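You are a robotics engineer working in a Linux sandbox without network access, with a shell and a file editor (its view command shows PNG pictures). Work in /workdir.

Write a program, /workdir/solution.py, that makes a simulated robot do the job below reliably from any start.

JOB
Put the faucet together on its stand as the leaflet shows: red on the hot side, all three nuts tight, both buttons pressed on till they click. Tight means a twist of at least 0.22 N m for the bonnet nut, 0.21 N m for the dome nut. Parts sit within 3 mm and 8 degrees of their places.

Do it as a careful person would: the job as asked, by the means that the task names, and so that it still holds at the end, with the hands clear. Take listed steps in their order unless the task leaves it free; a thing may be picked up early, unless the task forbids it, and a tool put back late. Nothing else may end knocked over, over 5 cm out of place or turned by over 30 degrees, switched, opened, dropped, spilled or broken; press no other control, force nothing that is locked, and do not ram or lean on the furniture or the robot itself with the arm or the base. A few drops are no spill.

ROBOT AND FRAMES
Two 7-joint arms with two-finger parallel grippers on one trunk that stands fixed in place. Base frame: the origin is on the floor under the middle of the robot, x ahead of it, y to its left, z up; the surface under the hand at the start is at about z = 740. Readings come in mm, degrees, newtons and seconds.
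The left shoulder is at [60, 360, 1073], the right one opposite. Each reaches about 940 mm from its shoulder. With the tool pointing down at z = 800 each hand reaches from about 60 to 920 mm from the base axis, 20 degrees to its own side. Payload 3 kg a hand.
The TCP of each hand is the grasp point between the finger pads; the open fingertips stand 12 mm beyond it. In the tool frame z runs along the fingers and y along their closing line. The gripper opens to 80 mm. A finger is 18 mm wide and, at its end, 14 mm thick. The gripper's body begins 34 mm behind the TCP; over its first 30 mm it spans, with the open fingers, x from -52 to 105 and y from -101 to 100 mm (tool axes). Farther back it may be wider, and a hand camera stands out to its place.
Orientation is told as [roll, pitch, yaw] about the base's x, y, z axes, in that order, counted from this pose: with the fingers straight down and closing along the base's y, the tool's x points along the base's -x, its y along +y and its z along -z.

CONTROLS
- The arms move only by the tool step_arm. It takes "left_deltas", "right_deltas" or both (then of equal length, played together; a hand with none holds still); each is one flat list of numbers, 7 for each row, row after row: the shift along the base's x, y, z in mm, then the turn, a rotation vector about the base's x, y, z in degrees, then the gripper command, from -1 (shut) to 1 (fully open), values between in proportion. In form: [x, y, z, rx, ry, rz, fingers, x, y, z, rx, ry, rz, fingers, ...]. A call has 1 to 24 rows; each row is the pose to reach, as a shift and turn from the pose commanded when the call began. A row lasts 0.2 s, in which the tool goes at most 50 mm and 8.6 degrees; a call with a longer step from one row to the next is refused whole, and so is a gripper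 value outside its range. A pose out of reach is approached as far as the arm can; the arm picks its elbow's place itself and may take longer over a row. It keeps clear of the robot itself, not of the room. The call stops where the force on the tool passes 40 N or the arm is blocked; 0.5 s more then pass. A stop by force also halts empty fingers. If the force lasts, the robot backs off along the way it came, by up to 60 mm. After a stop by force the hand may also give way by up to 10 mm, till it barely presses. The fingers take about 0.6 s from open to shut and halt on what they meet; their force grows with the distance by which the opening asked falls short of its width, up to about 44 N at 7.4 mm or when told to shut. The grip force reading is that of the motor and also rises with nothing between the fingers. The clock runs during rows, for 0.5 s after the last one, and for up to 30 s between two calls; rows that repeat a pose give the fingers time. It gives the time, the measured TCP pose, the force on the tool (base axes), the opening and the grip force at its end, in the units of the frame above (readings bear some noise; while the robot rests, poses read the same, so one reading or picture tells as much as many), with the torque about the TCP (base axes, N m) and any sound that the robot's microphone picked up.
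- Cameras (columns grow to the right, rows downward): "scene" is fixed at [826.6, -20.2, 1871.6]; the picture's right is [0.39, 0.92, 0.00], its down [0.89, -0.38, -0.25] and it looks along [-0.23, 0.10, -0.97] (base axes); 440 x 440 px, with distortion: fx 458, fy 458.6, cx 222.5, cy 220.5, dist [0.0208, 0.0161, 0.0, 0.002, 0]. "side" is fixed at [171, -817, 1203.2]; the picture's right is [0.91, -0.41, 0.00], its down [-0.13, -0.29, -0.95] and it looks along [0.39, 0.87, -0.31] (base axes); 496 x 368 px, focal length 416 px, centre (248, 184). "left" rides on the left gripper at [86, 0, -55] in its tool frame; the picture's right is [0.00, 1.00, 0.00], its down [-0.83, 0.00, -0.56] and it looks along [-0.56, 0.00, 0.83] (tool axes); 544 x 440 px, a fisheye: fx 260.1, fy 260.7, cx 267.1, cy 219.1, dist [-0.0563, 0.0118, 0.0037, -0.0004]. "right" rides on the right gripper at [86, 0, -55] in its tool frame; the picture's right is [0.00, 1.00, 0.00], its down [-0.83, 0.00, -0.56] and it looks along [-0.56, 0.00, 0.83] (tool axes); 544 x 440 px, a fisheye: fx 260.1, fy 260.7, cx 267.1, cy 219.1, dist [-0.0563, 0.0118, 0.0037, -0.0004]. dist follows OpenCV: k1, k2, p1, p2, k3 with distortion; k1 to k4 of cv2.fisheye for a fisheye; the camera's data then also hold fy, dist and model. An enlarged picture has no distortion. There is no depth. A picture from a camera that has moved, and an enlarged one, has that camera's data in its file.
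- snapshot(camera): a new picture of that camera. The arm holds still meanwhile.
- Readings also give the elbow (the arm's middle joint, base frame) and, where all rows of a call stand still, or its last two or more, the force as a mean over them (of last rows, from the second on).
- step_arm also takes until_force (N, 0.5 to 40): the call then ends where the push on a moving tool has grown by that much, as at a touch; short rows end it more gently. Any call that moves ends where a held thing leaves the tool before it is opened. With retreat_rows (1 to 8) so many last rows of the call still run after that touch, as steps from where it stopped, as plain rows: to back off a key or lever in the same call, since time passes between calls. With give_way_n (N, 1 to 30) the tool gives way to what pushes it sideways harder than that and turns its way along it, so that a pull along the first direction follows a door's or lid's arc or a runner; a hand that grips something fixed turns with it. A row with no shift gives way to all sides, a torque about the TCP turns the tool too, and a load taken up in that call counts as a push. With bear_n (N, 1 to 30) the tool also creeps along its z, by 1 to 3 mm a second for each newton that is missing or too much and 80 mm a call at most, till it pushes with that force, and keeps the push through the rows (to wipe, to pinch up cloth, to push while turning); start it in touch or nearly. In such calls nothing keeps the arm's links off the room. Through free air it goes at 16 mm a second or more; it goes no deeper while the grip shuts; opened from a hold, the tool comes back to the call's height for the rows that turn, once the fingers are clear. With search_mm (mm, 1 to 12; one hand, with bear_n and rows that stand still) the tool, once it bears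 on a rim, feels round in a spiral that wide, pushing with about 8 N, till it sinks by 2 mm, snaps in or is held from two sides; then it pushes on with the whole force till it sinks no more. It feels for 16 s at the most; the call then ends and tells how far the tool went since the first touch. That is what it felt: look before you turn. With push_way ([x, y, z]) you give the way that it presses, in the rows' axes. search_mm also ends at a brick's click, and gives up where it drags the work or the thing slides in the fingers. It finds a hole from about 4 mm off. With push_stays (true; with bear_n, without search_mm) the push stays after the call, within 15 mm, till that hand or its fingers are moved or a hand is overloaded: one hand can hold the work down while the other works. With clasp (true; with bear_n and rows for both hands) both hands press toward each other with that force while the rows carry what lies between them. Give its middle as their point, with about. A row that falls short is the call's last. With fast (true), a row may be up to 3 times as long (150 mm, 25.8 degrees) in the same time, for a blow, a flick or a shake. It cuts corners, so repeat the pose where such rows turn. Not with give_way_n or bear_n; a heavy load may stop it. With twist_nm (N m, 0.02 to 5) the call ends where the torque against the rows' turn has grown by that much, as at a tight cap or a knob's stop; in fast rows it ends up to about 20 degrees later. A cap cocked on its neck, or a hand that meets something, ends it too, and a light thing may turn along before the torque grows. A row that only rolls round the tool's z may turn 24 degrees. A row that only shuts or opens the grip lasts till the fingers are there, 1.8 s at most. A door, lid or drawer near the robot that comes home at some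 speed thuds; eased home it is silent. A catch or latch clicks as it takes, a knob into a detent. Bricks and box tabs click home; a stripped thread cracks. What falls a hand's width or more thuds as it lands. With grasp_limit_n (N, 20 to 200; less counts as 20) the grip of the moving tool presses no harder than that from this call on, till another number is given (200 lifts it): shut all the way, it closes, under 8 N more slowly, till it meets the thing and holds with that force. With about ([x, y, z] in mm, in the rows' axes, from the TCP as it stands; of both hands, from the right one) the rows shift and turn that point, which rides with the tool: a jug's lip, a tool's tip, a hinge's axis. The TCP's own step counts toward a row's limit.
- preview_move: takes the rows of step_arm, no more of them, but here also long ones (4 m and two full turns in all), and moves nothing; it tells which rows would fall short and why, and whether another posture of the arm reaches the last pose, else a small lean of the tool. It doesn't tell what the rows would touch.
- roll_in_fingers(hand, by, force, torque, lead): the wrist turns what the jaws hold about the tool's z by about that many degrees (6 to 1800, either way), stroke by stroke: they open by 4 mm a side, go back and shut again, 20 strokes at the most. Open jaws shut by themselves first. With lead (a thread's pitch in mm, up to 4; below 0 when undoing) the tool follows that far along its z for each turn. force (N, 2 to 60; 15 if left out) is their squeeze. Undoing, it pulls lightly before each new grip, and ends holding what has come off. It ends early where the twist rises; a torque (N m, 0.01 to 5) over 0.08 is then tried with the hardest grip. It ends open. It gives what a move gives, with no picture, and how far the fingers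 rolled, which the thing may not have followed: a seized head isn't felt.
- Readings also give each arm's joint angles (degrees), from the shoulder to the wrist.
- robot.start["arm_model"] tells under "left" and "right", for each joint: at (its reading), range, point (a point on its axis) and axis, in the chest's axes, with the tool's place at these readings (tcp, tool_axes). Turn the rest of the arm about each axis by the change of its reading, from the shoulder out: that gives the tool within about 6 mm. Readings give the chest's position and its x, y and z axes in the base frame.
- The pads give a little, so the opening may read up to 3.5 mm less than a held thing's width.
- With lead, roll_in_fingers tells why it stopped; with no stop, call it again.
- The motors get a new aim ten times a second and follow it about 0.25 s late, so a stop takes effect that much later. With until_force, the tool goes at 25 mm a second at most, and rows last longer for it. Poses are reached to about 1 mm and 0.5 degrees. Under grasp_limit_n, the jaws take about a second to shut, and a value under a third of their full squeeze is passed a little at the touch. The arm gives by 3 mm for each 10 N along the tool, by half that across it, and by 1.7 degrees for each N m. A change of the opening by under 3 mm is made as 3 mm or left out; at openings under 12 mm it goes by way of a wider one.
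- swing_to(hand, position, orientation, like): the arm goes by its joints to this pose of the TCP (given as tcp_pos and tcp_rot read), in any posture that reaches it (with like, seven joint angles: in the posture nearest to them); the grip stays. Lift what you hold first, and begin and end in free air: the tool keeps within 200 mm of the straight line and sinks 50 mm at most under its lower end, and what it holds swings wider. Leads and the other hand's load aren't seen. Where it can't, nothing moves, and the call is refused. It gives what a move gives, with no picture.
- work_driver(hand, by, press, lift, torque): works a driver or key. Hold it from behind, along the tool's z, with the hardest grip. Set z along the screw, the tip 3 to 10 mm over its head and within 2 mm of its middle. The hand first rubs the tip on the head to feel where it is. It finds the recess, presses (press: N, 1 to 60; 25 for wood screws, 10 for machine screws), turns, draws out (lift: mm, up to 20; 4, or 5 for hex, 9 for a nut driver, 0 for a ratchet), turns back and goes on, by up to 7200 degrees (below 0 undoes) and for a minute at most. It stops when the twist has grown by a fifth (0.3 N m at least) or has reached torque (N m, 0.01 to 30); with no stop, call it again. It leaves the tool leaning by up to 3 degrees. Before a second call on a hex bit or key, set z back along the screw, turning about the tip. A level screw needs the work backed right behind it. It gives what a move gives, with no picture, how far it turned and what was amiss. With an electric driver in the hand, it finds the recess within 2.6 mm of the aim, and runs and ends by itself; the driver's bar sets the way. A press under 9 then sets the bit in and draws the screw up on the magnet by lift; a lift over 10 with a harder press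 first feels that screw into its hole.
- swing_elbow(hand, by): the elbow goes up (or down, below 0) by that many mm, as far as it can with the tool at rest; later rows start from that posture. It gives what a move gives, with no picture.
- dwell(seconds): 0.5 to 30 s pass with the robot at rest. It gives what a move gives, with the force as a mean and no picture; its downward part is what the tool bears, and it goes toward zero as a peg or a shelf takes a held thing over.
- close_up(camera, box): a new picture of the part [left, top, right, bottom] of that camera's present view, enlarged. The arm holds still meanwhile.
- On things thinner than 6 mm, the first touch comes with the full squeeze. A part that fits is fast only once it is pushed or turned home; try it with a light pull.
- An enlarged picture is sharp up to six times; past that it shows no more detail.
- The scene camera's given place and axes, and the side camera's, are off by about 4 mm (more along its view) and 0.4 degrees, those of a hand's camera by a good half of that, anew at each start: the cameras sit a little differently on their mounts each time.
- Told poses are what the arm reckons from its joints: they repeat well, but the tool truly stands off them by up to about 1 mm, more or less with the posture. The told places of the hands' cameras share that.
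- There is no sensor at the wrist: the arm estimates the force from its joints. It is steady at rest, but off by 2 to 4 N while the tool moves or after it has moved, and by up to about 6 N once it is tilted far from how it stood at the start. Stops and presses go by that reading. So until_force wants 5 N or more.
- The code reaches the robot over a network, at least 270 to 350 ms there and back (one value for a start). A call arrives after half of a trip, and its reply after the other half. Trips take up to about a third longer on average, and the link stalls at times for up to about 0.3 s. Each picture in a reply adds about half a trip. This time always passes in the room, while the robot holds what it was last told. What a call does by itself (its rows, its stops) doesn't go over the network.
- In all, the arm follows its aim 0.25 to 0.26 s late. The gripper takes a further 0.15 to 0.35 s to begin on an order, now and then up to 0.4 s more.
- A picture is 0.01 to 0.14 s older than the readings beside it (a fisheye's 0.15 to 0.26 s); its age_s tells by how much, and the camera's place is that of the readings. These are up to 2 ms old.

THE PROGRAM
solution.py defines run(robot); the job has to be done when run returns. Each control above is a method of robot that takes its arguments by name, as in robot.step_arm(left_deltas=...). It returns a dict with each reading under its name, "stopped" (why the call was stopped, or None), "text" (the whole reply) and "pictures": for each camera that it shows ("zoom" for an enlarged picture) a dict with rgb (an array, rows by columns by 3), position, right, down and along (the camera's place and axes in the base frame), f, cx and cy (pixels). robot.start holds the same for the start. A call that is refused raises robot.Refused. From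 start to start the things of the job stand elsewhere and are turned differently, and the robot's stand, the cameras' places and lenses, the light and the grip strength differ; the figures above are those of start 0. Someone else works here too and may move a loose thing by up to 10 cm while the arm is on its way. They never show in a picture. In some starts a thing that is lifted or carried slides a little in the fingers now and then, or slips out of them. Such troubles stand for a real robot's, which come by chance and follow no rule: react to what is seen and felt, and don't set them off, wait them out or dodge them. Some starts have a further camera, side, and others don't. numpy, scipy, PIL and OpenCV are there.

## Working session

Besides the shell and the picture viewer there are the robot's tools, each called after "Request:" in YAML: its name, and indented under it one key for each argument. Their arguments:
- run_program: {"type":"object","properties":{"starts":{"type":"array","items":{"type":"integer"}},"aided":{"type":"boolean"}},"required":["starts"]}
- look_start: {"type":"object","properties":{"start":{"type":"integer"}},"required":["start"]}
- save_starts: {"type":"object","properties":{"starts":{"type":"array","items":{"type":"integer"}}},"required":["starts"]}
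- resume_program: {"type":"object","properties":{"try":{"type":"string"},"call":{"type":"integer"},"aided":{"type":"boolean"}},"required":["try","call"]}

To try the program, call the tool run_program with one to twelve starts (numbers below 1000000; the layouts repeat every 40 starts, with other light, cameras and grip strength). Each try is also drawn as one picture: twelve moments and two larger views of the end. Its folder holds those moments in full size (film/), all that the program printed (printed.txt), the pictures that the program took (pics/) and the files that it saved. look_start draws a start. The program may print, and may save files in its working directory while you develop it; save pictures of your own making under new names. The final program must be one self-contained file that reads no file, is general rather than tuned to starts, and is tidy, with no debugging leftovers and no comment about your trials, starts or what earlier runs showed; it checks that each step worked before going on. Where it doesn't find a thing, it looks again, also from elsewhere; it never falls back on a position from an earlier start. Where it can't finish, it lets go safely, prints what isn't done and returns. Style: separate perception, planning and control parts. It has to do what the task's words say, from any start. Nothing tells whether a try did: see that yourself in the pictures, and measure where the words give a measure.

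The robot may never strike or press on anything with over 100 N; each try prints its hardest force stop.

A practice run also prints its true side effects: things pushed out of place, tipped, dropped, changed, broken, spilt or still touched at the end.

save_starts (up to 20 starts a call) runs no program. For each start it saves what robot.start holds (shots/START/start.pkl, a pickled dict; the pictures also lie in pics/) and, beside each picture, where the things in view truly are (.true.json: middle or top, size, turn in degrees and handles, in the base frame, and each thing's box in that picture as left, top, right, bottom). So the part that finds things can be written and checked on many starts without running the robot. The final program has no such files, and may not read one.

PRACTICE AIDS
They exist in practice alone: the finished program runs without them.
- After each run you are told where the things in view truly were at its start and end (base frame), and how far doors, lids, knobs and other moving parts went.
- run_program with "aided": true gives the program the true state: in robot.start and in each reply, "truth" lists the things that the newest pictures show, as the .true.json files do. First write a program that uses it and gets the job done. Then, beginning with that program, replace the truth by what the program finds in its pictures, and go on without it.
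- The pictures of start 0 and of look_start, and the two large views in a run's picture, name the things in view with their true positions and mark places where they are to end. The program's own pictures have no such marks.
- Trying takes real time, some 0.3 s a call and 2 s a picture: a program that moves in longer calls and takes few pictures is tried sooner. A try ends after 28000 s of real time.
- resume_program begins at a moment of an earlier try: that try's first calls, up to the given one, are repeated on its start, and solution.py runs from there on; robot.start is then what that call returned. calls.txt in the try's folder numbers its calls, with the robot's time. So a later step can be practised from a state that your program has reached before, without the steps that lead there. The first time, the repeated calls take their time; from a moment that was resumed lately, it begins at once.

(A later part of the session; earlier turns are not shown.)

```bash
cd /workdir/dev; cat p4_planning.py
```

```text
# ======================================================================== planning

TRAVEL_Z = 898.0        # the hand and its load pass over everything on the table at this height
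MOST_STRETCH, EASY_STRETCH = 712.0, 660.0       # from the shoulder to the wrist
MOST_TWIST, EASY_TWIST = 150.0, 110.0           # of the last joint, from the middle of its range
LIGHT_PUSH, FIRM_PUSH = 10.0, 34.0

# Where each part is gripped: the height of the TCP over the part's foot, and the part's width there.
GRIPS = {GASKET: (11.5, 55), PLATE: (14, 55), SEAT: (17, 20), BONNET: (18, 35), DOME: (14.5, 28), SLEEVE: (31, 45),
         HANDLE: (18, 40), ROD: (110, 14.6), SPOUT: (42, 30),
         **{shape: (48, 8) for shape in CARTRIDGES.values()}, **{shape: (14, 22) for shape in BUTTONS.values()}}


class Reach:
    """What an arm can reach with its elbow up."""
    UPPER_ARM, FOREARM, WRIST_LINK, HAND = 327.0, 393.0, 88.0, 207.0

    def __init__(self, start, side):
        model = start['arm_model'][side]
        self.shoulder = np.array(start['chest position']) + np.array(model['point'][0]) @ start['chest axes']
        self.middle_twist = np.mean(model['range'][6]) * np.sign(np.dot(model['axis'][6], model['tool_axes'][2]) * -1)

    def posture(self, pose):
        """The stretch and the twist with which the arm holds the tool in a pose."""
        fingers = pose[:3, 2]
        wrist = flange = pose[:3, 3] - self.HAND * fingers
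        for _ in range(3):
            stretch, way = np.linalg.norm(wrist - self.shoulder), unit(wrist - self.shoulder)
            cosine = (self.FOREARM ** 2 + stretch ** 2 - self.UPPER_ARM ** 2) / (2 * self.FOREARM * stretch)
            forearm = turn(unit(np.cross(Z, way)) * (np.degrees(np.arccos(min(cosine, 1.0))) - 12)) @ way
            link = unit(forearm - (forearm @ fingers) * fingers)
            wrist = flange - self.WRIST_LINK * link
        twist = np.degrees(np.arctan2(np.cross(link, pose[:3, 0]) @ fingers, -link @ pose[:3, 0]))
        return np.linalg.norm(wrist - self.shoulder), wrap(twist - self.middle_twist)

    def cost(self, pose, room=0.0):
        """How awkward a pose is; infinite if it is out of reach or leaves less room than asked to twist."""
        stretch, twist = self.posture(pose)
        twist = abs(twist) + room
        if stretch > MOST_STRETCH or twist > MOST_TWIST:
            return np.inf
        return stretch / 600 + 3 * ramp(stretch, EASY_STRETCH, MOST_STRETCH) + \
            twist / 200 + 2 * ramp(twist, EASY_TWIST, MOST_TWIST)

    def route(self, start, goal, step=45.0):
        """Poses along the straight line to a goal that turn the way round which the last joint allows."""
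        first, last = start[:3, :3], goal[:3, :3]
        swing = rotvec_of(turn_between(first[:, 2], last[:, 2]))
        roll = rotvec_of(last @ (turn(swing) @ first).T) @ -last[:, 2]
        unrolled = self.posture(frame(goal[:3, 3], turn(swing) @ first))[1]
        drift = wrap(unrolled - self.posture(start)[1])
        wanted = self.posture(goal)[1] - self.posture(start)[1] - drift
        roll += 360 * round((wanted - roll) / 360) * (abs(roll) > 25)
        shift = goal[:3, 3] - start[:3, 3]
        count = int(np.ceil(max(1, np.linalg.norm(shift) / step, np.hypot(np.linalg.norm(swing), roll) / 8)))
        return [frame(start[:3, 3] + share * shift, turn(share * swing) @ first @ turn(-Z * share * roll))
                for share in np.arange(1, count + 1) / count]


@dataclass(eq=False)
class Grasp:
    pose: np.ndarray        # of the tool, in the part's frame
    width: float
    cost: float = 0.0
    play: float = 12.0      # how much wider than the part the fingers open

    @property
    def opening(self):
        return self.width + self.play


def tool_pose(position, yaw=0.0, lean=0.0):
    """The tool pointing down, then leaning about its closing line (above 0: the camera rises)."""
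    return frame(position, turn(Z * yaw) @ turn(Y * lean) @ TOOL_DOWN)


def plain_grasps(shape):
    """The grasps with which a part can be put in its place."""
    height, width = GRIPS[shape]
    if shape in (GASKET, PLATE):        # at the middle: held to one side, they wedge on the post
        return [Grasp(tool_pose((3.5, 0, height), yaw), width) for yaw in (90, -90)]
    if shape is SPOUT:                  # leaning away from the hand that holds the tube
        return [Grasp(tool_pose(Z * height, 180, -10), width)]
    return [Grasp(tool_pose(Z * height, yaw), width) for yaw in range(0, 360, 15)]


def tube_grasp(spout, index=3, share=0.63, way=1, roll=0):
    """From above on a lying spout's tube; with way 1 the camera is on the outlet's side."""
    up, tube = Y * np.sign(spout.pose[2, 1]), SPOUT.solids[index]
    axes = np.stack([way * tube.axis, np.cross(-up, way * tube.axis), -up], 1)
    middle = frame(tube.start + share * (tube.end - tube.start), axes @ turn(X * roll))
    return Grasp(middle @ frame(Z * -4), 2 * tube.radius, abs(roll) / 10 + (index == 4))


def carrying_grasps(thing):
    """All grasps with which a part can be taken from where it lies, leaning ones too."""
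    if thing.shape is SPOUT:
        upright_ones = [tube_grasp(thing, *spot, way, roll) for spot in ((2, 0.45), (2, 0.8), (3, 0.5), (4, 0.5))
                        for way in (1, -1) for roll in (0, 15, -15)]
        upright_ones += [Grasp(frame((0, 4 * up, 24.5), np.stack([way * up * X, way * Z, -up * Y], 1)), 49, 1.0)
                         for way in (1, -1) for up in [np.sign(thing.pose[2, 1])]]
    elif thing.shape in (GASKET, PLATE):
        height, width = GRIPS[thing.shape]
        upright_ones = [Grasp(tool_pose((3.5, y, height), yaw), width, abs(y) / 40)
                        for y in (-60, -48, -24, 0, 24, 48, 60) for yaw in (90, -90)]
        upright_ones += [Grasp(tool_pose((0, y, height + 1), yaw), 20.5, 3.0, 8.5)      # a finger in a big hole
                         for y in (72.5, -72.5) for yaw in (0, 180)]
    else:
        upright_ones = plain_grasps(thing.shape)
    grasps = []
    for grasp in upright_ones:
        for lean in (0, *[way * angle for angle in (12, 16, 20, 24, 28, 36, 44) for way in (1, -1)]):
            pad = frame(Z * (5 + abs(lean) / 12))
            pose = grasp.pose @ frame(Z * 6, turn(Y * lean)) @ inverse(pad) if lean else grasp.pose
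            grasps.append(off_the_table(thing, replace(grasp, pose=pose, cost=grasp.cost + abs(lean) / 10)))
    return [grasp for grasp in grasps if grasp]


def off_the_table(thing, grasp):
    """The grasp, drawn back as far as the fingertips need to stay off the table; none if that is too far."""
    tool, outer = thing.pose @ grasp.pose, grasp.opening / 2 + 12
    tips = carry(tool, [(x, y, FINGERTIP) for x in (9, -9) for y in (outer, -outer)])[:, 2].min()
    rise = max(0.0, TABLE_Z + 1 - tips)
    return replace(grasp, pose=shifted(grasp.pose, thing.pose[2, :3] * rise)) if rise < 6 else None


class Obstacles:
    """The things around a place, as points, also lowered: what comes from above has to pass them."""
    DROPS = (0, 12, 25, 50, 80, 120)

    def __init__(self, things, place, span=260):
        self.things, self.points, self.owners = things, np.zeros((0, 3)), np.zeros(0, int)
        for index, thing in enumerate(things):
            skin = thing.skin[np.linalg.norm(thing.skin[:, :2] - place[:2], axis=1) < span]
            if len(skin):
                points = np.vstack([skin - Z * drop for drop in self.DROPS])
                points = points[points[:, 2] > TABLE_Z]
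                points = points[np.unique(np.rint(points / 3) @ [1, 1e3, 1e6], return_index=True)[1]]
                self.points = np.vstack([self.points, points])
                self.owners = np.append(self.owners, np.full(len(points), index))

    def clearance(self, body, above=-np.inf):
        """How near a body comes to the points above a height (30 at most), and to which thing."""
        local = carry(inverse(body.pose), self.points)
        best, owner = 30.0, None
        for solid in body.shape.solids:
            low, high = solid.bounds
            near = np.all((local > low - best) & (local < high + best), 1) & (self.points[:, 2] > above)
            if near.any():
                distances = solid.distance(local[near])
                if distances.min() < best:
                    best, owner = distances.min(), self.things[self.owners[near][distances.argmin()]]
        return best, owner

    def hide(self, tool, point):
        """Whether something stands between the hand's camera and a point."""
        ray = point + np.linspace(0.1, 1, 25)[:, None] * (carry(tool, (86, 0, -55)) - point)
        return any(thing.distance(ray).min() < 0 for thing in self.things)


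def crowding(clearance):
    return np.inf if clearance < 1.5 else 4 * ramp(-clearance, -12, -1.5) ** 2


def lowest_point(pose, opening):
    corners = np.vstack([np.stack(np.meshgrid(*np.transpose(solid.bounds)), -1).reshape(-1, 3)
                         for solid in gripper(opening).solids[:-1]])
    return carry(pose, corners)[:, 2].min()


def rate_grasps(reach, thing, grasps, obstacles, enough=6):
    """The best of the grasps that are free and in reach, with their whole costs; also the things in the way."""
    costs = [grasp.cost + max(reach.cost(thing.pose @ grasp.pose),
                              reach.cost(at_height(thing.pose @ grasp.pose, TRAVEL_Z + 30))) for grasp in grasps]
    rated, blockers = [], []
    for index in np.argsort(costs):
        if costs[index] == np.inf or (len(rated) >= enough and costs[index] > rated[enough - 1].cost):
            break
        grasp = grasps[index]
        tool = thing.pose @ grasp.pose
        for play in (12, 5) if grasp.play == 12 else [grasp.play]:
            clearance, blocker = obstacles.clearance(Thing(gripper(grasp.width + play), tool))
            if clearance > 4:
                break
        if crowding(clearance) == np.inf:
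            blockers.append(blocker)
        elif lowest_point(tool, grasp.width + play) > TABLE_Z - 1:
            cost = costs[index] + crowding(clearance) + (play < 12) + 2 * obstacles.hide(tool, tool[:3, 3] - Z * 5)
            rated = sorted([*rated, Grasp(grasp.pose, grasp.width, cost, play)], key=lambda other: other.cost)
    return rated, blockers


def tool_cost(reach, tool, opening, obstacles, room=0.0):
    """How awkward it is to come down to a pose, and to twist by room degrees either way there."""
    cost = max(reach.cost(tool, room), reach.cost(shifted(tool, Z * 100), room))
    if cost == np.inf or lowest_point(tool, opening) < TABLE_Z - 1:
        return np.inf
    hands = [Thing(gripper(opening), shifted(tool, Z) @ frame(rotation=turn(Z * twist))) for twist in {-room, 0, room}]
    return cost + crowding(min(obstacles.clearance(hand)[0] for hand in hands) + 1.5)


def travel_height(tool, load=None):
    """The height of the TCP at which the hand, turned like this, and its load pass over everything."""
    lowest = lowest_point(tool, 40)
    if load is not None:
        lowest = min(lowest, carry(tool, load.skin)[:, 2].min())
    return TRAVEL_Z + tool[2, 3] - lowest


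@dataclass(eq=False)
class Step:
    """A step of the leaflet. Heights are over the deck."""
    title: str
    shape: Shape
    place: tuple            # of the part's foot, in the stand's frame
    entry: float            # from this height down, its foot may touch the stand
    caught: float           # below this height, it has found its way in
    release: float          # the hand takes it down to this height, or as far as it goes
    top: float              # the height of the face that is pressed once it is home
    straddle: float = 0.0   # the opening of the fingers that press it
    force: float = LIGHT_PUSH
    screwed: bool = False
    clicks: bool = False

    @property
    def part(self):
        return Thing(self.shape, frame(self.place))


def both_sides(title, shapes, foot, *numbers, **more):
    return [Step(f'{title} on the {side} side', shape, (0, y, foot), *numbers, **more)
            for side, y, shape in zip(('hot', 'cold'), (VALVE_Y, -VALVE_Y), shapes)]


STEPS = [
    Step('the gasket', GASKET, (0, 0, 0), 75, 72, 28.7, 3, 21, FIRM_PUSH),
    Step('the deck plate', PLATE, (0, 0, 3), 75, 28.8, 27, 13, 21),
    *both_sides('the valve seat', [SEAT] * 2, 4, 30, 28, 25, VALVE_TOP),
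    *both_sides('the cartridge', CARTRIDGES.values(), 14, 30, 28.5, 12, 73, force=FIRM_PUSH),
    *both_sides('the bonnet nut', [BONNET] * 2, 21.5, 73, 29, 24, 37.5, 14, screwed=True),
    Step('the spout', SPOUT, (0, 0, 13.5), 75, 16.5, 11.5, 63, 14),
    Step('the dome nut', DOME, (0, 0, 63), 75, 74, 70, 81, screwed=True),
    *both_sides('the trim sleeve', [SLEEVE] * 2, 13, 73, 17, 11, 43, 14),
    *both_sides('the handle', [HANDLE] * 2, 43, 73, 47, 41, 67, 14),
    *both_sides('the button', BUTTONS.values(), 68, 73, 72, 66.5, 79, force=FIRM_PUSH, clicks=True),
    Step('the lift rod', ROD, (ROD_X, 0, -12), 32, -8, -14, 104),
]


@dataclass(eq=False)
class Errand:
    """A hand takes a part with a grasp."""
    cost: float
    side: str
    thing: Thing
    grasp: Grasp


def cheapest(options):
    """Of (cost, ...) entries the one that costs least; an infinite cost if there is none."""
    return min(options, key=lambda option: option[0], default=(np.inf, None))


def opposite(side):
    return 'right' if side == 'left' else 'left'


class Planner:
    """Chooses hands, grasps and poses from what is known of the scene."""

    def __init__(self, scene, reaches):
        self.scene, self.reaches = scene, reaches

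    def obstacles(self, side, place, without=None, more=()):
        return Obstacles([*self.scene.things(side, without), *more], place)

    def grasps(self, side, thing, grasps, more=()):
        return rate_grasps(self.reaches[side], thing, grasps, self.obstacles(side, thing.position, thing, more))

    def goal(self, side, step, grasp, thing=None):
        """(cost, pose) in which a hand best brings a part to its place."""
        stand = self.scene.stand[side]
        goals = [stand @ frame((*step.place[:2], max(step.release, step.place[2]) + 2))]
        if step.shape.period < 360:
            own = heading(-grasp.pose[:3, 0])
            goals = [goals[0] @ frame(rotation=turn(Z * (yaw - own))) for yaw in range(0, 360, 30)]
        obstacles = Obstacles(self.scene.things(side, thing, STEPS.index(step)), goals[0][:3, 3])
        return cheapest([(tool_cost(self.reaches[side], goal @ grasp.pose, grasp.width + 7, obstacles, 45 * step.screwed)
                          + 2 * obstacles.hide(goal @ grasp.pose, goal[:3, 3] + Z * step.shape.height), goal)
                         for goal in goals])

    def meeting(self, side, grasp):
        """(cost, pose) in which a hand that holds the spout's tube best offers the hub to the other hand."""
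        outward, up = (1 if side == 'left' else -1), -np.sign(grasp.pose[1, 2])
        axes = np.stack([up * outward * X, up * unit((0, outward, 1)), unit((0, -outward, 1))], 1)
        poses = [frame((x, 0, 1010), turn(Z * yaw) @ axes) @ frame((40, 0, -40))
                 for x in (500, 560) for yaw in range(-30, 31, 15)]
        taking = plain_grasps(SPOUT)[0].pose
        return cheapest([(self.reaches[side].cost(pose @ grasp.pose) + self.reaches[opposite(side)].cost(pose @ taking),
                          pose) for pose in poses])

    def fetching(self, step):
        """The best errand that gets a step's part to its place, if there is one."""
        errands = []
        for thing in [thing for thing in self.scene.loose if thing.shape is step.shape]:
            for side in self.reaches:
                if thing.shape is SPOUT:
                    for grasp in self.grasps(side, thing, [tube_grasp(thing)])[0]:
                        rest = self.meeting(side, grasp)[0] + self.goal(opposite(side), step, plain_grasps(SPOUT)[0], thing)[0]
                        errands.append(Errand(grasp.cost + rest, side, thing, grasp))
                    continue
                grasps = carrying_grasps(thing) if thing.shape is ROD else plain_grasps(thing.shape)
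                for grasp in self.grasps(side, thing, grasps)[0][:1 if thing.shape.period < 360 and thing.shape is not ROD else 6]:
                    errands.append(Errand(grasp.cost + self.goal(side, step, grasp, thing)[0], side, thing, grasp))
        return min((errand for errand in errands if errand.cost < np.inf), key=lambda errand: errand.cost, default=None)

    def finished_faucet(self, side):
        return [Thing(step.shape, self.scene.stand[side] @ step.part.pose) for step in STEPS if step.shape is not ROD]

    def free_spots(self, side, thing):
        """Places near the robot with room for a part and a hand, the best first."""
        others = [*self.scene.things(side, thing), *self.finished_faucet(side)]
        taken = cKDTree(np.vstack([other.skin[:, :2] for other in others]))
        spots = np.stack(np.meshgrid(np.arange(390, 640, 20), np.arange(-400, 401, 20), [TABLE_Z]), -1).reshape(-1, 3)
        room = taken.query(spots[:, :2])[0] - np.linalg.norm((thing.shape.skin - thing.shape.middle)[:, :2], axis=1).max()
        costs = np.abs(spots[:, 1]) / 200 + spots[:, 0] / 400 - np.minimum(room, 70) / 25
        useful = (room > 15) & (np.linalg.norm(spots - thing.middle, axis=1) > 60)
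        return spots[useful][np.argsort(costs[useful])]

    def resting_place(self, side, thing, grasp):
        """(cost, pose) in which a hand best sets a part down."""
        shape = thing.shape
        if shape is ROD:
            socket = next(other.pose for other in self.scene.furniture if other.shape is HOLDER) @ frame(ROD_SOCKET)
            poses = [socket @ frame(rotation=turn(Z * yaw)) for yaw in range(0, 360, 30)]
            return cheapest([(self.reaches[side].cost(pose @ grasp.pose), pose) for pose in poses])
        rest = max(shape.rests, key=lambda pose: pose[2, :3] @ thing.pose[2, :3])
        rest = shifted(rest, -carry(rest, shape.middle) * (X + Y))
        for spot in self.free_spots(side, thing)[:12]:
            obstacles = self.obstacles(side, spot, thing)
            poses = [frame(spot, turn(Z * yaw)) @ rest
                     for yaw in (range(-60, 61, 30) if shape is SPOUT else range(0, 360, 30))]
            best = cheapest([(tool_cost(self.reaches[side], pose @ grasp.pose, grasp.opening, obstacles), pose)
                             for pose in poses])
            if best[0] < np.inf:
                return best
        return np.inf, None

    def shifting(self, things, depth=2):
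        """The best errand that moves one of the things to a free spot, or else one of those in their way."""
        errands, blockers = [], []
        for thing in things:
            for side in self.reaches:
                grasps, in_the_way = self.grasps(side, thing, carrying_grasps(thing))
                blockers += in_the_way
                for grasp in grasps * (thing.shape is not ROD):
                    cost = self.resting_place(side, thing, grasp)[0]
                    if cost < np.inf:
                        errands.append(Errand(grasp.cost + cost, side, thing, grasp))
                        break
        blockers = [thing for thing in self.scene.loose if thing in blockers and thing.shape not in (ROD, GASKET)]
        if not errands and blockers and depth:
            return self.shifting(blockers, depth - 1)
        return min(errands, key=lambda errand: errand.cost, default=None)

    def shut_in(self):
        """The loose parts that the spout would keep the hands from."""
        return [thing for thing in self.scene.loose if thing.shape not in (SPOUT, ROD)
                and np.linalg.norm(thing.position - self.scene.stand['right'][:3, 3]) < 260
                and not any(self.grasps(side, thing, plain_grasps(thing.shape), self.finished_faucet(side))[0]
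                            for side in self.reaches)]

    def way_out(self, side, thing):
        """The least level shift that takes a lying part out from under the deck's edge."""
        stand = self.scene.stand[side]
        skin, (low, high) = carry(inverse(stand), thing.skin), STAND.solids[0].bounds
        skin = skin[skin[:, 2] < low[2]]
        shifts = [length * way for length in range(0, 60, 3) for way in (X, -X, Y, -Y)]
        return next((stand[:3, :3] @ shift for shift in shifts
                     if not np.all((skin + shift > low - 2.5)[:, :2] & (skin + shift < high + 2.5)[:, :2], 1).any()), 0 * X)

    def screwing(self, step):
        """(cost, side, pose) in which a hand best holds a nut that is home, in the middle of a stroke."""
        grasp = plain_grasps(step.shape)[0]
        goals = {side: self.goal(side, step, grasp) for side in self.reaches}
        return cheapest([(cost, side, at_height(goal, self.scene.stand[side][2, 3] + step.place[2]) @ grasp.pose)
                         for side, (cost, goal) in goals.items()])

    def pressing(self, step):
        """(cost, side, pose) in which a hand's fingertips best press on a part that is home."""
        options = []
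        for side, reach in self.reaches.items():
            spot = self.scene.stand[side] @ frame((*step.place[:2], step.top))
            if step.shape in (GASKET, PLATE):       # leaning, so that the hand's body clears the post
                tools = [spot @ tool_pose(0 * Z, yaw, 45) @ frame((9, 0, -FINGERTIP)) for yaw in (180, 165, 195, 0, 15, -15)]
                obstacles = Obstacles(self.scene.furniture + self.scene.loose, spot[:3, 3])
            else:
                tools = [spot @ tool_pose(Z * FINGERTIP, yaw) for yaw in range(0, 360, 30)]
                obstacles = Obstacles([thing for thing in self.scene.things(side)
                                       if thing.shape is STAND and step.place[1] or apart(thing.pose, spot) > 10], spot[:3, 3])
            options += [(tool_cost(reach, tool, step.straddle, obstacles) + index / 100, side, tool)
                        for index, tool in enumerate(tools)]
        return cheapest(options)
```

```bash
cd /workdir/dev; cat p5_control.py
```

```text
# ========================================================================= control

MOST_ROWS = 24
PARK_Z = 1060.0
MOST_WINDING = 110.0        # of the first and third joints
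GIVE_PER_TORQUE = 1.7       # degrees for each N m


class Trouble(Exception):
    """Something didn't go as it should."""


class Link:
    """The robot, with its newest readings."""

    def __init__(self, robot):
        self.robot, self.readings = robot, dict(robot.start)
        self.clicks = 0         # how many it has heard

    def call(self, name, **arguments):
        try:
            reply = getattr(self.robot, name)(**arguments)
        except self.robot.Refused as refusal:
            raise Trouble(f'{name} was refused: {refusal}') from refusal
        self.readings.update(reply)
        self.clicks += any(line.startswith('heard') and ('snap' in line or 'click' in line)
                           for line in reply['text'].splitlines())
        return reply


class Arm:
    """One arm with its gripper and its camera."""

    def __init__(self, link, side):
        self.link, self.side = link, side
        self.outward = 1 if side == 'left' else -1
        self.reach, self.camera = Reach(link.readings, side), Camera()
        self.aim = self.pose            # the pose last asked for
        self.commanded = self.pose      # the pose that the robot counts its rows from
        self.fingers = 1.0              # the gripper's command
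        self.load, self.width = None, 0.0       # the thing in the fingers, in the tool frame, and its width there
        picture = link.readings['pictures'][side]
        self.lens = {key: picture[key] for key in ('f', 'cx', 'cy', 'dist')}
        self.picture_size = np.array(picture['rgb'].shape[1::-1])
        self.eye = inverse(self.pose) @ pose_of_picture(picture)

    def reading(self, name):
        return np.array(self.link.readings[f'{self.side}_{name}'])

    @property
    def pose(self):
        angles = Rotation.from_euler('xyz', self.reading('tcp_rot'), degrees=True)
        return frame(self.reading('tcp_pos'), angles.as_matrix() @ TOOL_DOWN)

    @property
    def opening(self):
        return float(self.reading('opening'))

    @property
    def hand(self):
        return Thing(gripper(self.opening), self.pose)

    @property
    def held(self):
        return Thing(self.load.shape, self.pose @ self.load.pose)

    @property
    def wound(self):
        """Whether the first and third joints have wound up against each other."""
        return np.abs(self.reading('joint angles')[[0, 2]]).max() > MOST_WINDING

    def rows(self, poses):
        origin = self.commanded
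        return [float(number) for pose in poses for number in
                (*(pose - origin)[:3, 3], *rotvec_of(pose[:3, :3] @ origin[:3, :3].T), self.fingers)]

    def follow(self, poses, **options):
        """Go through the poses, a row each; tells why the arm stopped, if it did."""
        for first in range(0, len(poses), MOST_ROWS - 4):
            part = poses[first:first + MOST_ROWS - 4]
            reply = self.link.call('step_arm', **{f'{self.side}_deltas': self.rows(part)}, **options)
            self.aim = self.commanded = self.pose if reply['stopped'] else part[-1]
            if reply['stopped']:
                return reply['stopped']
        return None

    def move(self, *goals, step=45.0):
        """Go straight to each goal in turn, through free air."""
        for way in (goals, goals[-1:]):
            poses = [self.aim]
            for goal in way:
                poses += self.reach.route(poses[-1], goal, step)
            stopped = self.follow(poses[1:])
            if stopped:
                raise Trouble(f'the {self.side} arm was stopped: {stopped}')
            if self.settle():
                return
            if np.linalg.norm((self.pose - goals[-1])[:3, 3]) > 15:
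                break
        self.aim = self.pose
        raise Trouble(f'the {self.side} arm fell short of a pose')

    def settle(self):
        """In free air: allow for how far the arm stands off its aim; tells whether that is little."""
        shift, twist = (self.pose - self.aim)[:3, 3], rotvec_of(self.pose[:3, :3] @ self.aim[:3, :3].T)
        arrived = np.linalg.norm(shift) < 2.5 and np.linalg.norm(twist) < 2
        share = 0.6 if arrived else 1.0
        arrived or log('  off', shift, twist)
        self.commanded = frame(self.aim[:3, 3] + share * shift, turn(share * twist) @ self.aim[:3, :3])
        if not arrived:
            self.aim = self.commanded
        return arrived

    def unwind(self):
        """High in free air: swing back to the usual posture."""
        if self.wound:
            joints = self.reading('joint angles')
            like = [wrap(joints[0] + joints[2]), joints[1] * np.sign(np.cos(np.radians(joints[2]))), 0, *joints[3:]]
            with suppress(Trouble):
                self.link.call('swing_to', hand=self.side, position=self.reading('tcp_pos').tolist(),
                               orientation=self.reading('tcp_rot').tolist(), like=[float(angle) for angle in like])
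                self.aim = self.commanded = self.pose
            log('  unwound', joints, self.reading('joint angles'))

    def travel(self, goal, step=45.0):
        """Go up, over everything on the table, and down to a goal."""
        height = max(travel_height(self.aim, self.load), travel_height(goal, self.load))
        way = [at_height(self.aim, height)] * bool(self.aim[2, 3] < height) + \
              [at_height(goal, height)] * bool(goal[2, 3] < height)
        self.move(*way, goal, step=step)

    def park(self):
        rest = tool_pose((380, 520 * self.outward, PARK_Z))
        if np.linalg.norm(self.aim - rest) > 10:
            self.travel(rest)
            self.unwind()

    def feel(self, shift, force=8.0, step=2.0):
        """Move by a shift till something is touched; tells whether something was."""
        start = self.aim
        stopped = self.follow(self.reach.route(start, shifted(start, shift), step), until_force=force)
        if stopped and 'line' in stopped:
            way = unit(shift)
            self.aim = self.commanded = shifted(start, way * (way @ (self.pose - start)[:3, 3]))
        return bool(stopped)

    def drive(self, tool, force):
        """Push the tool straight down to a pose, as far as a force takes it; tells how far it fell short."""
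        rest = self.reading('force')[2]
        for _ in range(int((self.pose - tool)[2, 3] / 8) + 8):
            miss, spare = (tool - self.pose)[:3, 3], force - (self.reading('force')[2] - rest)
            if miss[2] > -0.5 or spare < 1:
                break
            depth = max(miss[2], -10 if spare > 5 else -0.4 * spare)
            lead = (self.aim - tool)[:2, 3]
            aside = np.clip(lead + np.clip(0.7 * miss[:2], -0.8, 0.8), -1.8, 1.8) - lead
            if self.feel(np.append(aside, depth), max(5.0, spare), 1.5):
                break
        log('    drive', (self.pose - tool)[:3, 3], self.reading('force'))
        self.relax()
        return (self.pose - tool)[2, 3]

    def relax(self):
        """Stop pushing."""
        if np.linalg.norm((self.pose - self.aim)[:3, 3]) > 1:
            self.follow([frame(self.pose[:3, 3], self.aim[:3, :3])])

    def twist(self):
        """How hard a turn about the tool's z is resisted: by the torque, and by how far the arm gives."""
        lag = rotvec_of(self.pose[:3, :3].T @ self.aim[:3, :3])[2]
        return (-self.reading('wrist_torque') @ self.pose[:3, 2] + lag / GIVE_PER_TORQUE) / 2

    def set_opening(self, width):
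        """The fingers go to this opening during the next move."""
        self.fingers = float(np.clip(width / 40 - 1, -1, 1))

    def open(self, width):
        self.set_opening(width)
        self.load = None
        self.follow([self.aim])

    def shut(self, force=200.0):
        self.set_opening(0)
        self.follow([self.aim], grasp_limit_n=force)

    def grip(self, thing, width):
        """Shut the fingers on a thing."""
        self.shut()
        self.width = width
        if not self.holds():
            raise Trouble(f'the fingers missed the {thing.shape.name}')

    def holds(self):
        return self.fingers == -1 and self.width - 4.5 < self.opening < self.width + 2.5

    def rise(self):
        """Go straight up to where the hand is clear of everything."""
        self.relax()
        height = travel_height(self.aim, self.load)
        if self.aim[2, 3] < height:
            self.move(at_height(self.aim, height), step=20)

    def close_up(self, box):
        box = np.clip(np.rint(box), 0, np.tile(self.picture_size, 2)).astype(int)
        reply = self.link.call('close_up', camera=self.side, box=box.tolist())
        return View(reply['pictures']['zoom'], self.camera, self.hand)

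    def look(self, point, span):
        """A view of what lies within a span of a point."""
        ray = carry(inverse(self.pose @ self.eye), point)
        angle = np.arctan2(np.hypot(*ray[:2]), ray[2])
        bent = angle * (1 + np.dot(self.lens['dist'], angle ** np.array([2, 4, 6, 8])))
        centre = np.array([self.lens['cx'], self.lens['cy']]) + self.lens['f'] * bent * unit(ray[:2])
        half = self.lens['f'] * np.clip(np.arctan2(span, np.linalg.norm(ray)), 0.15, 0.7)
        centre = np.clip(centre, half, self.picture_size - half)
        return self.close_up([*(centre - half), *(centre + half)])
```

```bash
cd /workdir/dev; cat p6_job.py
```

```text
# ============================================================================= job

MOST_TRIES = 8
HOME = 2.3                  # a part that is no farther than this from its place is home
THREAD_PITCH = 1.5
TIGHT, TWIST_NOISE = 0.22, 0.07
SEARCH = [0 * X] + [turn(Z * angle) @ X * radius for radius in (1.2, 2.4) for angle in (0, 180, 90, 270)]


def is_tight(twists):
    """Whether a nut's twist has been above what it needs, beyond the readings' noise.

    Once the nut stands, the fingers ratchet over its flats: it is the peaks that count.
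    """
    free = min(np.median(twists), 0.1)
    return any(np.mean(sorted(twists[-last:])[-peaks:]) - free > TIGHT + spare * TWIST_NOISE
               for last, peaks, spare in ((3, 2, 2.2), (12, 3, 1.3), (40, 8, 0.7)) if peaks < len(twists))


class Job:
    def __init__(self, robot):
        self.link = Link(robot)
        self.arms = [Arm(self.link, side) for side in ('left', 'right')]
        self.scene, self.surveys, self.clicks_before = Scene(), 0, 0
        self.planner = Planner(self.scene, {arm.side: arm.reach for arm in self.arms})

    def arm(self, side):
        return self.arms[side == 'right']

    def other(self, arm):
        return self.arms[arm is self.arms[0]]

    # ---- looking

    def sweep(self, arm):
        """Views from above of the arm's half of the table."""
        self.other(arm).park()
        views = []
        ahead, aside = ((0, 0), (-50, 70), (20, -70))[self.surveys % 3]
        for x, y, lean in ((500, 430, 12), (740, 430, 0), (720, 140, 0), (500, 140, 12)):
            arm.travel(tool_pose((x + ahead, (y + aside) * arm.outward, 1060), lean=lean))
            views.append(arm.look(carry(arm.pose, (38, 0, 125)), 102))
        arm.camera.table_colour = np.median([view.rgb[::4, ::4] for view in views], axis=(0, 1, 2))
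        return views

    def calibrate(self, arm, guess):
        """Learn where the stand is for this hand, and how its camera sits, from six views."""
        self.other(arm).park()
        views = []
        for x, y, z, yaw in ((-50, 0, 190, 0), (40, 0, 130, 0), (0, -20, 130, 90), (0, 50, 190, 90),
                             (-40, 0, 130, 175), (20, 20, 190, 175)):
            pose = tool_pose(guess.position + (x, y * arm.outward, z), -yaw * arm.outward)
            if arm.reach.cost(pose) < np.inf:
                arm.travel(pose)
                views.append(arm.look(guess.position, 125))
        slid = [slide_onto_edges(about_middle(guess, turn(Z * yaw)), views, grid(X, Y, 8, 1)) for yaw in range(-4, 5, 2)]
        stand = fit(max(slid, key=lambda thing: thing.score), views, [5, 5, 0, 0, 0, 3], reach=6, camera=arm.camera)
        log('calibrated', arm.side, stand, len(views))
        if stand.score < 0.45:
            raise Trouble('the stand was not seen clearly')
        self.scene.stand[arm.side] = stand.pose

    def survey(self):
        views = [view for arm in self.arms for view in self.sweep(arm)]
        self.surveys += 1
        if len(self.scene.stand) < 2:
            guesses = Mosaic(views).candidates(STAND, 1)
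            if not guesses:
                raise Trouble('the stand was not found')
            for arm in self.arms[::-1]:
                self.calibrate(arm, guesses[0])
        self.scene.loose = []
        self.scene.take_stock('right', Mosaic(views))
        log('survey; missing', [shape.name for shape in self.scene.missing()], len(self.scene.furniture))

    def locate(self, arm, thing, views):
        """Refit a lying part to close views."""
        others = self.scene.around(arm.side, thing)
        if thing.shape is ROD:
            found = fit(thing, views, [1.5, 1.5, 0, 2, 2, 0], others, reach=4)
        else:
            found = max(refit(thing, views, others), settle(variants(thing), views, others, 4),
                        key=lambda fitted: fitted.score)
        found.score > 0.45 and confirms(views[-1], found, others) > 0.3 or log('  located', found.score, confirms(views[-1], found, others))
        if found.score < 0.3 or confirms(views[-1], found, others) < 0.12:
            raise Trouble(f'the {thing.shape.name} is not where it was')
        thing.pose = found.pose

    def measure_load(self, arm):
        """Refit the part in the fingers: as it was gripped or slid straight down, unless it has clearly moved more."""
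        held = arm.held
        if not arm.holds():
            raise Trouble(f'the {held.shape.name} has slipped out')
        views = [arm.look(carry(arm.pose, Z * 15), 45) if held.shape is SPOUT else arm.look(held.middle, held.shape.span)]
        if held.shape is ROD:
            views.append(arm.look(held.position, 20))
        others = self.scene.around(arm.side, held)
        found = fit(held, views, [0.1, 0.5, 1.5, 0, 0, 0], others, pivot=arm.pose)
        free = fit(found, views, [1.5, 0.3, 1.5, 0.5 + (held.shape is ROD), 4, 0.5], others, pivot=arm.pose)
        log('  in hand', found, 'shift', (inverse(arm.pose) @ found.pose - arm.load.pose)[:3, 3], 'free', free.score, error(found), show=(views[-1], [free], others))
        if free.score > found.score + 0.15 or held.shape.leans or held.shape is ROD:
            found = free
        arm.load = Thing(held.shape, inverse(arm.pose) @ found.pose, found.score)

    # ---- taking and setting down

    def close_on(self, arm, thing, grasp):
        """Grip a thing, which the fingers centre between them."""
        arm.grip(thing, grasp.width)
        load = inverse(arm.pose) @ thing.pose
        load[1, 3] -= carry(load, grasp.pose[:3, 3])[1] if thing.shape.leans else load[1, 3]
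        arm.load = Thing(thing.shape, load)
        log('  gripped', arm.opening, arm.reading('gripper_force'))
        self.measure_load(arm)

    def pick(self, errand):
        """Take a part from where it lies; gives the arm that holds it."""
        arm, thing, grasp = self.arm(errand.side), errand.thing, errand.grasp
        planned, tool = thing.pose, thing.pose @ grasp.pose
        log('pick', thing, arm.side, 'yaw %.0f lean %.0f cost' % (heading(-tool[:3, 0]), 180 - tilt_of(tool)), errand.cost)

        def sight(views):
            views = [*views, arm.look(thing.middle, thing.shape.span)]
            self.locate(arm, thing, views)
            now = thing.pose @ grasp.pose if thing.shape.leans else shifted(tool, (thing.pose - planned)[:3, 3])
            if apart(now, tool) > 5 or np.linalg.norm(rotvec_of(now[:3, :3] @ tool[:3, :3].T)) > 10:
                raise Trouble(f'the {thing.shape.name} has moved')
            return views, now

        self.other(arm).park()
        arm.set_opening(grasp.opening)
        arm.travel(at_height(tool, travel_height(tool)))
        self.scene.review(arm.side, arm.look(thing.middle, 130))
        if thing not in self.scene.loose:
            raise Trouble(f'the {thing.shape.name} is not where it was')
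        views, aim = sight([])
        drop = max(thing.skin[:, 2].max() - lowest_point(aim, grasp.opening), 0) + 6
        arm.move(shifted(aim, Z * (drop + 15)), shifted(aim, Z * drop))
        views, aim = sight(views)
        arm.move(shifted(aim, Z * drop))
        if arm.feel(-Z * drop, 12, 4) and arm.pose[2, 3] > aim[2, 3] + 2.5:
            raise Trouble(f'the fingers met something beside the {thing.shape.name}')
        if not thing.shape.leans:
            sight(views)
        self.scene.loose.remove(thing)
        self.close_on(arm, thing, grasp)
        way_out = self.planner.way_out(arm.side, thing)
        if way_out.any():
            arm.move(shifted(arm.aim, Z * 2), shifted(arm.aim, Z * 2 + way_out), step=8)
        arm.move(shifted(arm.aim, Z * 30), step=15)
        if thing.shape is ROD:      # its tip shows only once it is out of the holder
            arm.rise()
            self.measure_load(arm)
        return arm

    def set_down(self, arm):
        """Put the held part on a free spot of the table."""
        self.measure_load(arm)
        width = arm.opening + 2
        cost, pose = self.planner.resting_place(arm.side, arm.held, Grasp(inverse(arm.load.pose), width))
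        if cost == np.inf:
            raise Trouble(f'there is no room for the {arm.load.shape.name}')
        log('set down at', pose[:3, 3])
        arm.travel(shifted(pose, Z * 60) @ inverse(arm.load.pose))
        self.measure_load(arm)
        tool = pose @ inverse(arm.load.pose)
        arm.move(shifted(tool, Z * 8), step=20)
        arm.drive(shifted(tool, -Z * 3), 6)
        self.scene.loose.append(Thing(arm.load.shape, pose))
        arm.open(width + 10)
        arm.move(shifted(arm.aim, Z * 60), step=20)

    def hand_over(self, giver):
        """Pass the spout, held by its tube, to the other hand, which takes it by the hub; gives that arm."""
        taker, grasp = self.other(giver), plain_grasps(SPOUT)[0]
        self.measure_load(giver)
        cost, pose = self.planner.meeting(giver.side, Grasp(inverse(giver.load.pose), giver.opening))
        if cost == np.inf:
            raise Trouble('the hands can not meet')
        giver.travel(pose @ inverse(giver.load.pose))
        self.measure_load(giver)
        spout, views = giver.held, []
        taker.set_opening(grasp.opening)
        for distance in (90, 35):
            taker.travel(spout.pose @ grasp.pose @ frame(-Z * distance))
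            views.append(taker.look(carry(spout.pose, (-20, 0, 30)), 70))
            spout = fit(spout, views, [2, 2, 2, 2, 2, 2], [giver.hand], 4)
            log('  offered', spout, (inverse(giver.held.pose) @ spout.pose)[:3, 3], show=(views[-1], [spout], [giver.hand]))
        if spout.score < 0.3:
            raise Trouble('the spout was not seen in the other hand')
        tool = spout.pose @ grasp.pose
        taker.move(tool @ frame(-Z * 30), tool, step=10)
        taker.grip(spout, grasp.width)
        giver.open(giver.opening + 14)
        giver.move(giver.aim @ frame(-Z * 70), step=20)
        self.close_on(taker, spout, grasp)
        giver.park()
        return taker

    def fetch(self, step):
        """Take a step's part so that it can be put in its place; gives the arm that holds it."""
        if step.shape not in [thing.shape for thing in self.scene.loose]:
            self.survey()
        for _ in range(6):
            shut_in = self.planner.shut_in() if step.shape is SPOUT else []
            errand = self.planner.shifting(shut_in)
            if errand is None:
                errand = self.planner.fetching(step)
                if errand:
                    arm = self.pick(errand)
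                    return self.hand_over(arm) if step.shape is SPOUT else arm
                errand = self.planner.shifting([thing for thing in self.scene.loose if thing.shape is step.shape])
            if errand is None:
                break
            self.set_down(self.pick(errand))
        raise Trouble(f'no hand can take the {step.shape.name}')

    # ---- putting on

    def height(self, arm):
        """Of the held part's foot over the deck."""
        return arm.held.position[2] - self.scene.stand[arm.side][2, 3]

    def tool_for(self, arm, goal, height):
        """The tool's pose that holds the part over its goal, with its foot at a height over the deck."""
        return at_height(goal, self.scene.stand[arm.side][2, 3] + height) @ inverse(arm.load.pose)

    def align(self, arm, goal, height):
        tool = self.tool_for(arm, goal, height)
        for _ in range(5):
            arm.move(shifted(tool, Z * 4), tool, step=4)
            if apart(arm.held.pose, goal) < 0.35:
                break
        log('  aligned', _, (arm.pose - tool)[:3, 3], rotvec_of((inverse(goal) @ arm.held.pose)[:3, :3]))

    def sink(self, arm, goal, height, force):
        """Push the held part down to a height, as far as a force takes it; tells the height that it got to."""
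        return height + arm.drive(self.tool_for(arm, goal, height), force)

    def hover(self, arm, step):
        """Carry the held part over its place and check it there; gives its goal."""
        cost, goal = self.planner.goal(arm.side, step, Grasp(inverse(arm.load.pose), arm.opening))
        if cost == np.inf:
            raise Trouble(f'the {step.shape.name} is held so that it can not be put on')
        tool = self.tool_for(arm, goal, step.entry + 10)
        if apart(arm.aim, tool) < 10:
            arm.move(at_height(arm.aim, tool[2, 3]), tool, step=15)
        else:
            arm.travel(tool)
        self.measure_load(arm)
        return goal

    def put_on(self, arm, step):
        """Lower the held part into its place, feeling round for the way in, and let go of it there."""
        for offset in SEARCH:
            goal = shifted(self.hover(arm, step), offset)
            self.align(arm, goal, step.entry + 1.5)
            depth = max(step.caught - 3, step.release)
            height = self.sink(arm, goal, depth, LIGHT_PUSH)
            if step.caught < height < step.entry - 4:
                height = self.sink(arm, goal, depth, 2 * LIGHT_PUSH)
            log('  sank to', height, offset)
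            if height < step.caught:
                break
        else:
            raise Trouble(f'{step.title} does not go in')
        height = self.sink(arm, goal, step.release, step.force)
        log('  released at', height, 'clicks', self.link.clicks)
        self.scene.built.append(step.part)
        arm.open(arm.opening + 9)
        arm.rise()
        return height

    def press(self, step, height, force):
        """Press with the fingertips on a part whose foot is below a height; tells how far it is from home."""
        cost, *plan = self.planner.pressing(step)
        if cost == np.inf:
            raise Trouble(f'there is no room to press {step.title}')
        arm, tool = self.arm(plan[0]), plan[1]
        self.other(arm).park()
        arm.set_opening(step.straddle)
        arm.travel(shifted(tool, Z * 75))
        arm.move(shifted(tool, Z * (height - step.place[2] + 8)), step=15)
        proud = arm.drive(shifted(tool, -Z * 4), force) - 4
        arm.rise()
        log('  pressed', step.title, arm.side, proud, 'clicks', self.link.clicks, check(self, step))
        return proud

    def screw(self, step, proud):
        """Turn a nut down from so far above its place, a quarter turn at a time, till it is tight."""
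        cost, *plan = self.planner.screwing(step)
        if cost == np.inf:
            raise Trouble(f'there is no room to turn {step.title}')
        arm, home = self.arm(plan[0]), plan[1]
        width, twists, thread = GRIPS[step.shape][1], [], proud * 360 / THREAD_PITCH

        def at(turned, angle):
            left = max(thread - turned - angle, 0) * THREAD_PITCH / 360
            return shifted(home, Z * left) @ frame(rotation=turn(Z * (angle - 45)))

        self.other(arm).park()
        arm.set_opening(width + 9)
        arm.travel(shifted(at(0, 45), Z * 50))
        if arm.feel(-Z * 50, 12, 4):
            raise Trouble(f'the fingers met something beside {step.title}')
        for turned in range(0, int(thread) + 630, 90):
            arm.follow([at(turned, angle) for angle in ((67.5, 45) if turned else ()) + (22.5, 0)], fast=True)
            arm.settle()
            arm.grip(step.part, width)
            stride = 7.5 if turned > thread - 330 else 90
            for angle in np.arange(stride, 91, stride):
                arm.follow([at(turned, angle - back) for back in np.arange(stride - 7.5, -1, -7.5)])
                twists.append(arm.twist())
                if is_tight(twists):
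                    break
            arm.open(width + 9)
            if is_tight(twists):
                log('  tight', turned + angle, 'of', thread, np.array(twists[-12:]), np.median(twists), np.std(twists[:-4]))
                arm.move(at(turned, 45))
                arm.rise()
                return
        log('  twists', np.array(twists))
        raise Trouble(f'{step.title} does not get tight')

    # ---- the whole job

    def carry_out(self, step):
        """Do a step, or what is left of it, and check it."""
        height = step.entry
        if len(self.scene.built) == STEPS.index(step):
            self.clicks_before = self.link.clicks
            height = self.put_on(self.fetch(step), step)
        if step.shape is ROD:       # it stands loose, and was felt to go all the way in
            return
        unclicked = step.clicks and self.link.clicks == self.clicks_before
        proud = self.press(step, height, FIRM_PUSH if step.shape is GASKET or unclicked else LIGHT_PUSH)
        if step.screwed and -HOME < proud < step.caught - step.place[2] + 1:
            self.screw(step, proud)
            proud = self.press(step, height, LIGHT_PUSH)
        for _ in range(3):
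            if proud > HOME / 2:
                proud = self.press(step, height, FIRM_PUSH)
        if abs(proud) > HOME:
            self.scene.built.pop()
            if proud > 0:
                self.scene.loose.append(Thing(step.shape, shifted(self.scene.stand['right'] @ step.part.pose, Z * proud)))
            raise Trouble(f'{step.title} is not home')
        if step.clicks and self.link.clicks == self.clicks_before:
            raise Trouble(f'{step.title} has not clicked')

    def free_hands(self):
        """Set down what the hands hold and take them up into free air."""
        for arm in self.arms:
            if arm.load is not None and not arm.holds():
                arm.load = None
            if arm.load is None and arm.opening < 75:
                arm.open(arm.opening + 5)
            arm.rise()
        for arm in self.arms:
            if arm.wound:
                arm.move(shifted(arm.aim, Z * max(0, PARK_Z - arm.aim[2, 3])))
                arm.unwind()
            if arm.load is not None:
                self.set_down(arm)

    def attempt(self, action, *arguments):
        """Try an action till it works, freeing the hands and looking for lost parts after each trouble."""
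        for tries in range(MOST_TRIES):
            try:
                if tries:
                    self.free_hands()
                    if self.scene.stand and self.scene.missing():
                        self.survey()
                return action(*arguments)
            except Trouble as trouble:
                print(f'Trouble: {trouble}.')
                log('TROUBLE', check(self, None))
        raise Trouble(f'{MOST_TRIES} tries were not enough')

    def assemble(self):
        """Tells which steps are left undone."""
        done = 0
        try:
            self.attempt(self.survey)
            for step in STEPS:
                self.attempt(self.carry_out, step)
                done += 1
                save(self, 'step%d' % done)
        except Trouble as trouble:
            print(f'Giving up: {trouble}.')
        return STEPS[done:]

    def withdraw(self):
        self.free_hands()
        for arm in self.arms:
            arm.park()


def run(robot):
    job = Job(robot)
    undone = job.assemble()
    try:
        job.attempt(job.withdraw)
    except Trouble:
        print('The hands are not clear.')
    print('Not done: ' + ', '.join(step.title for step in undone) if undone else 'The faucet is put together.')
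```

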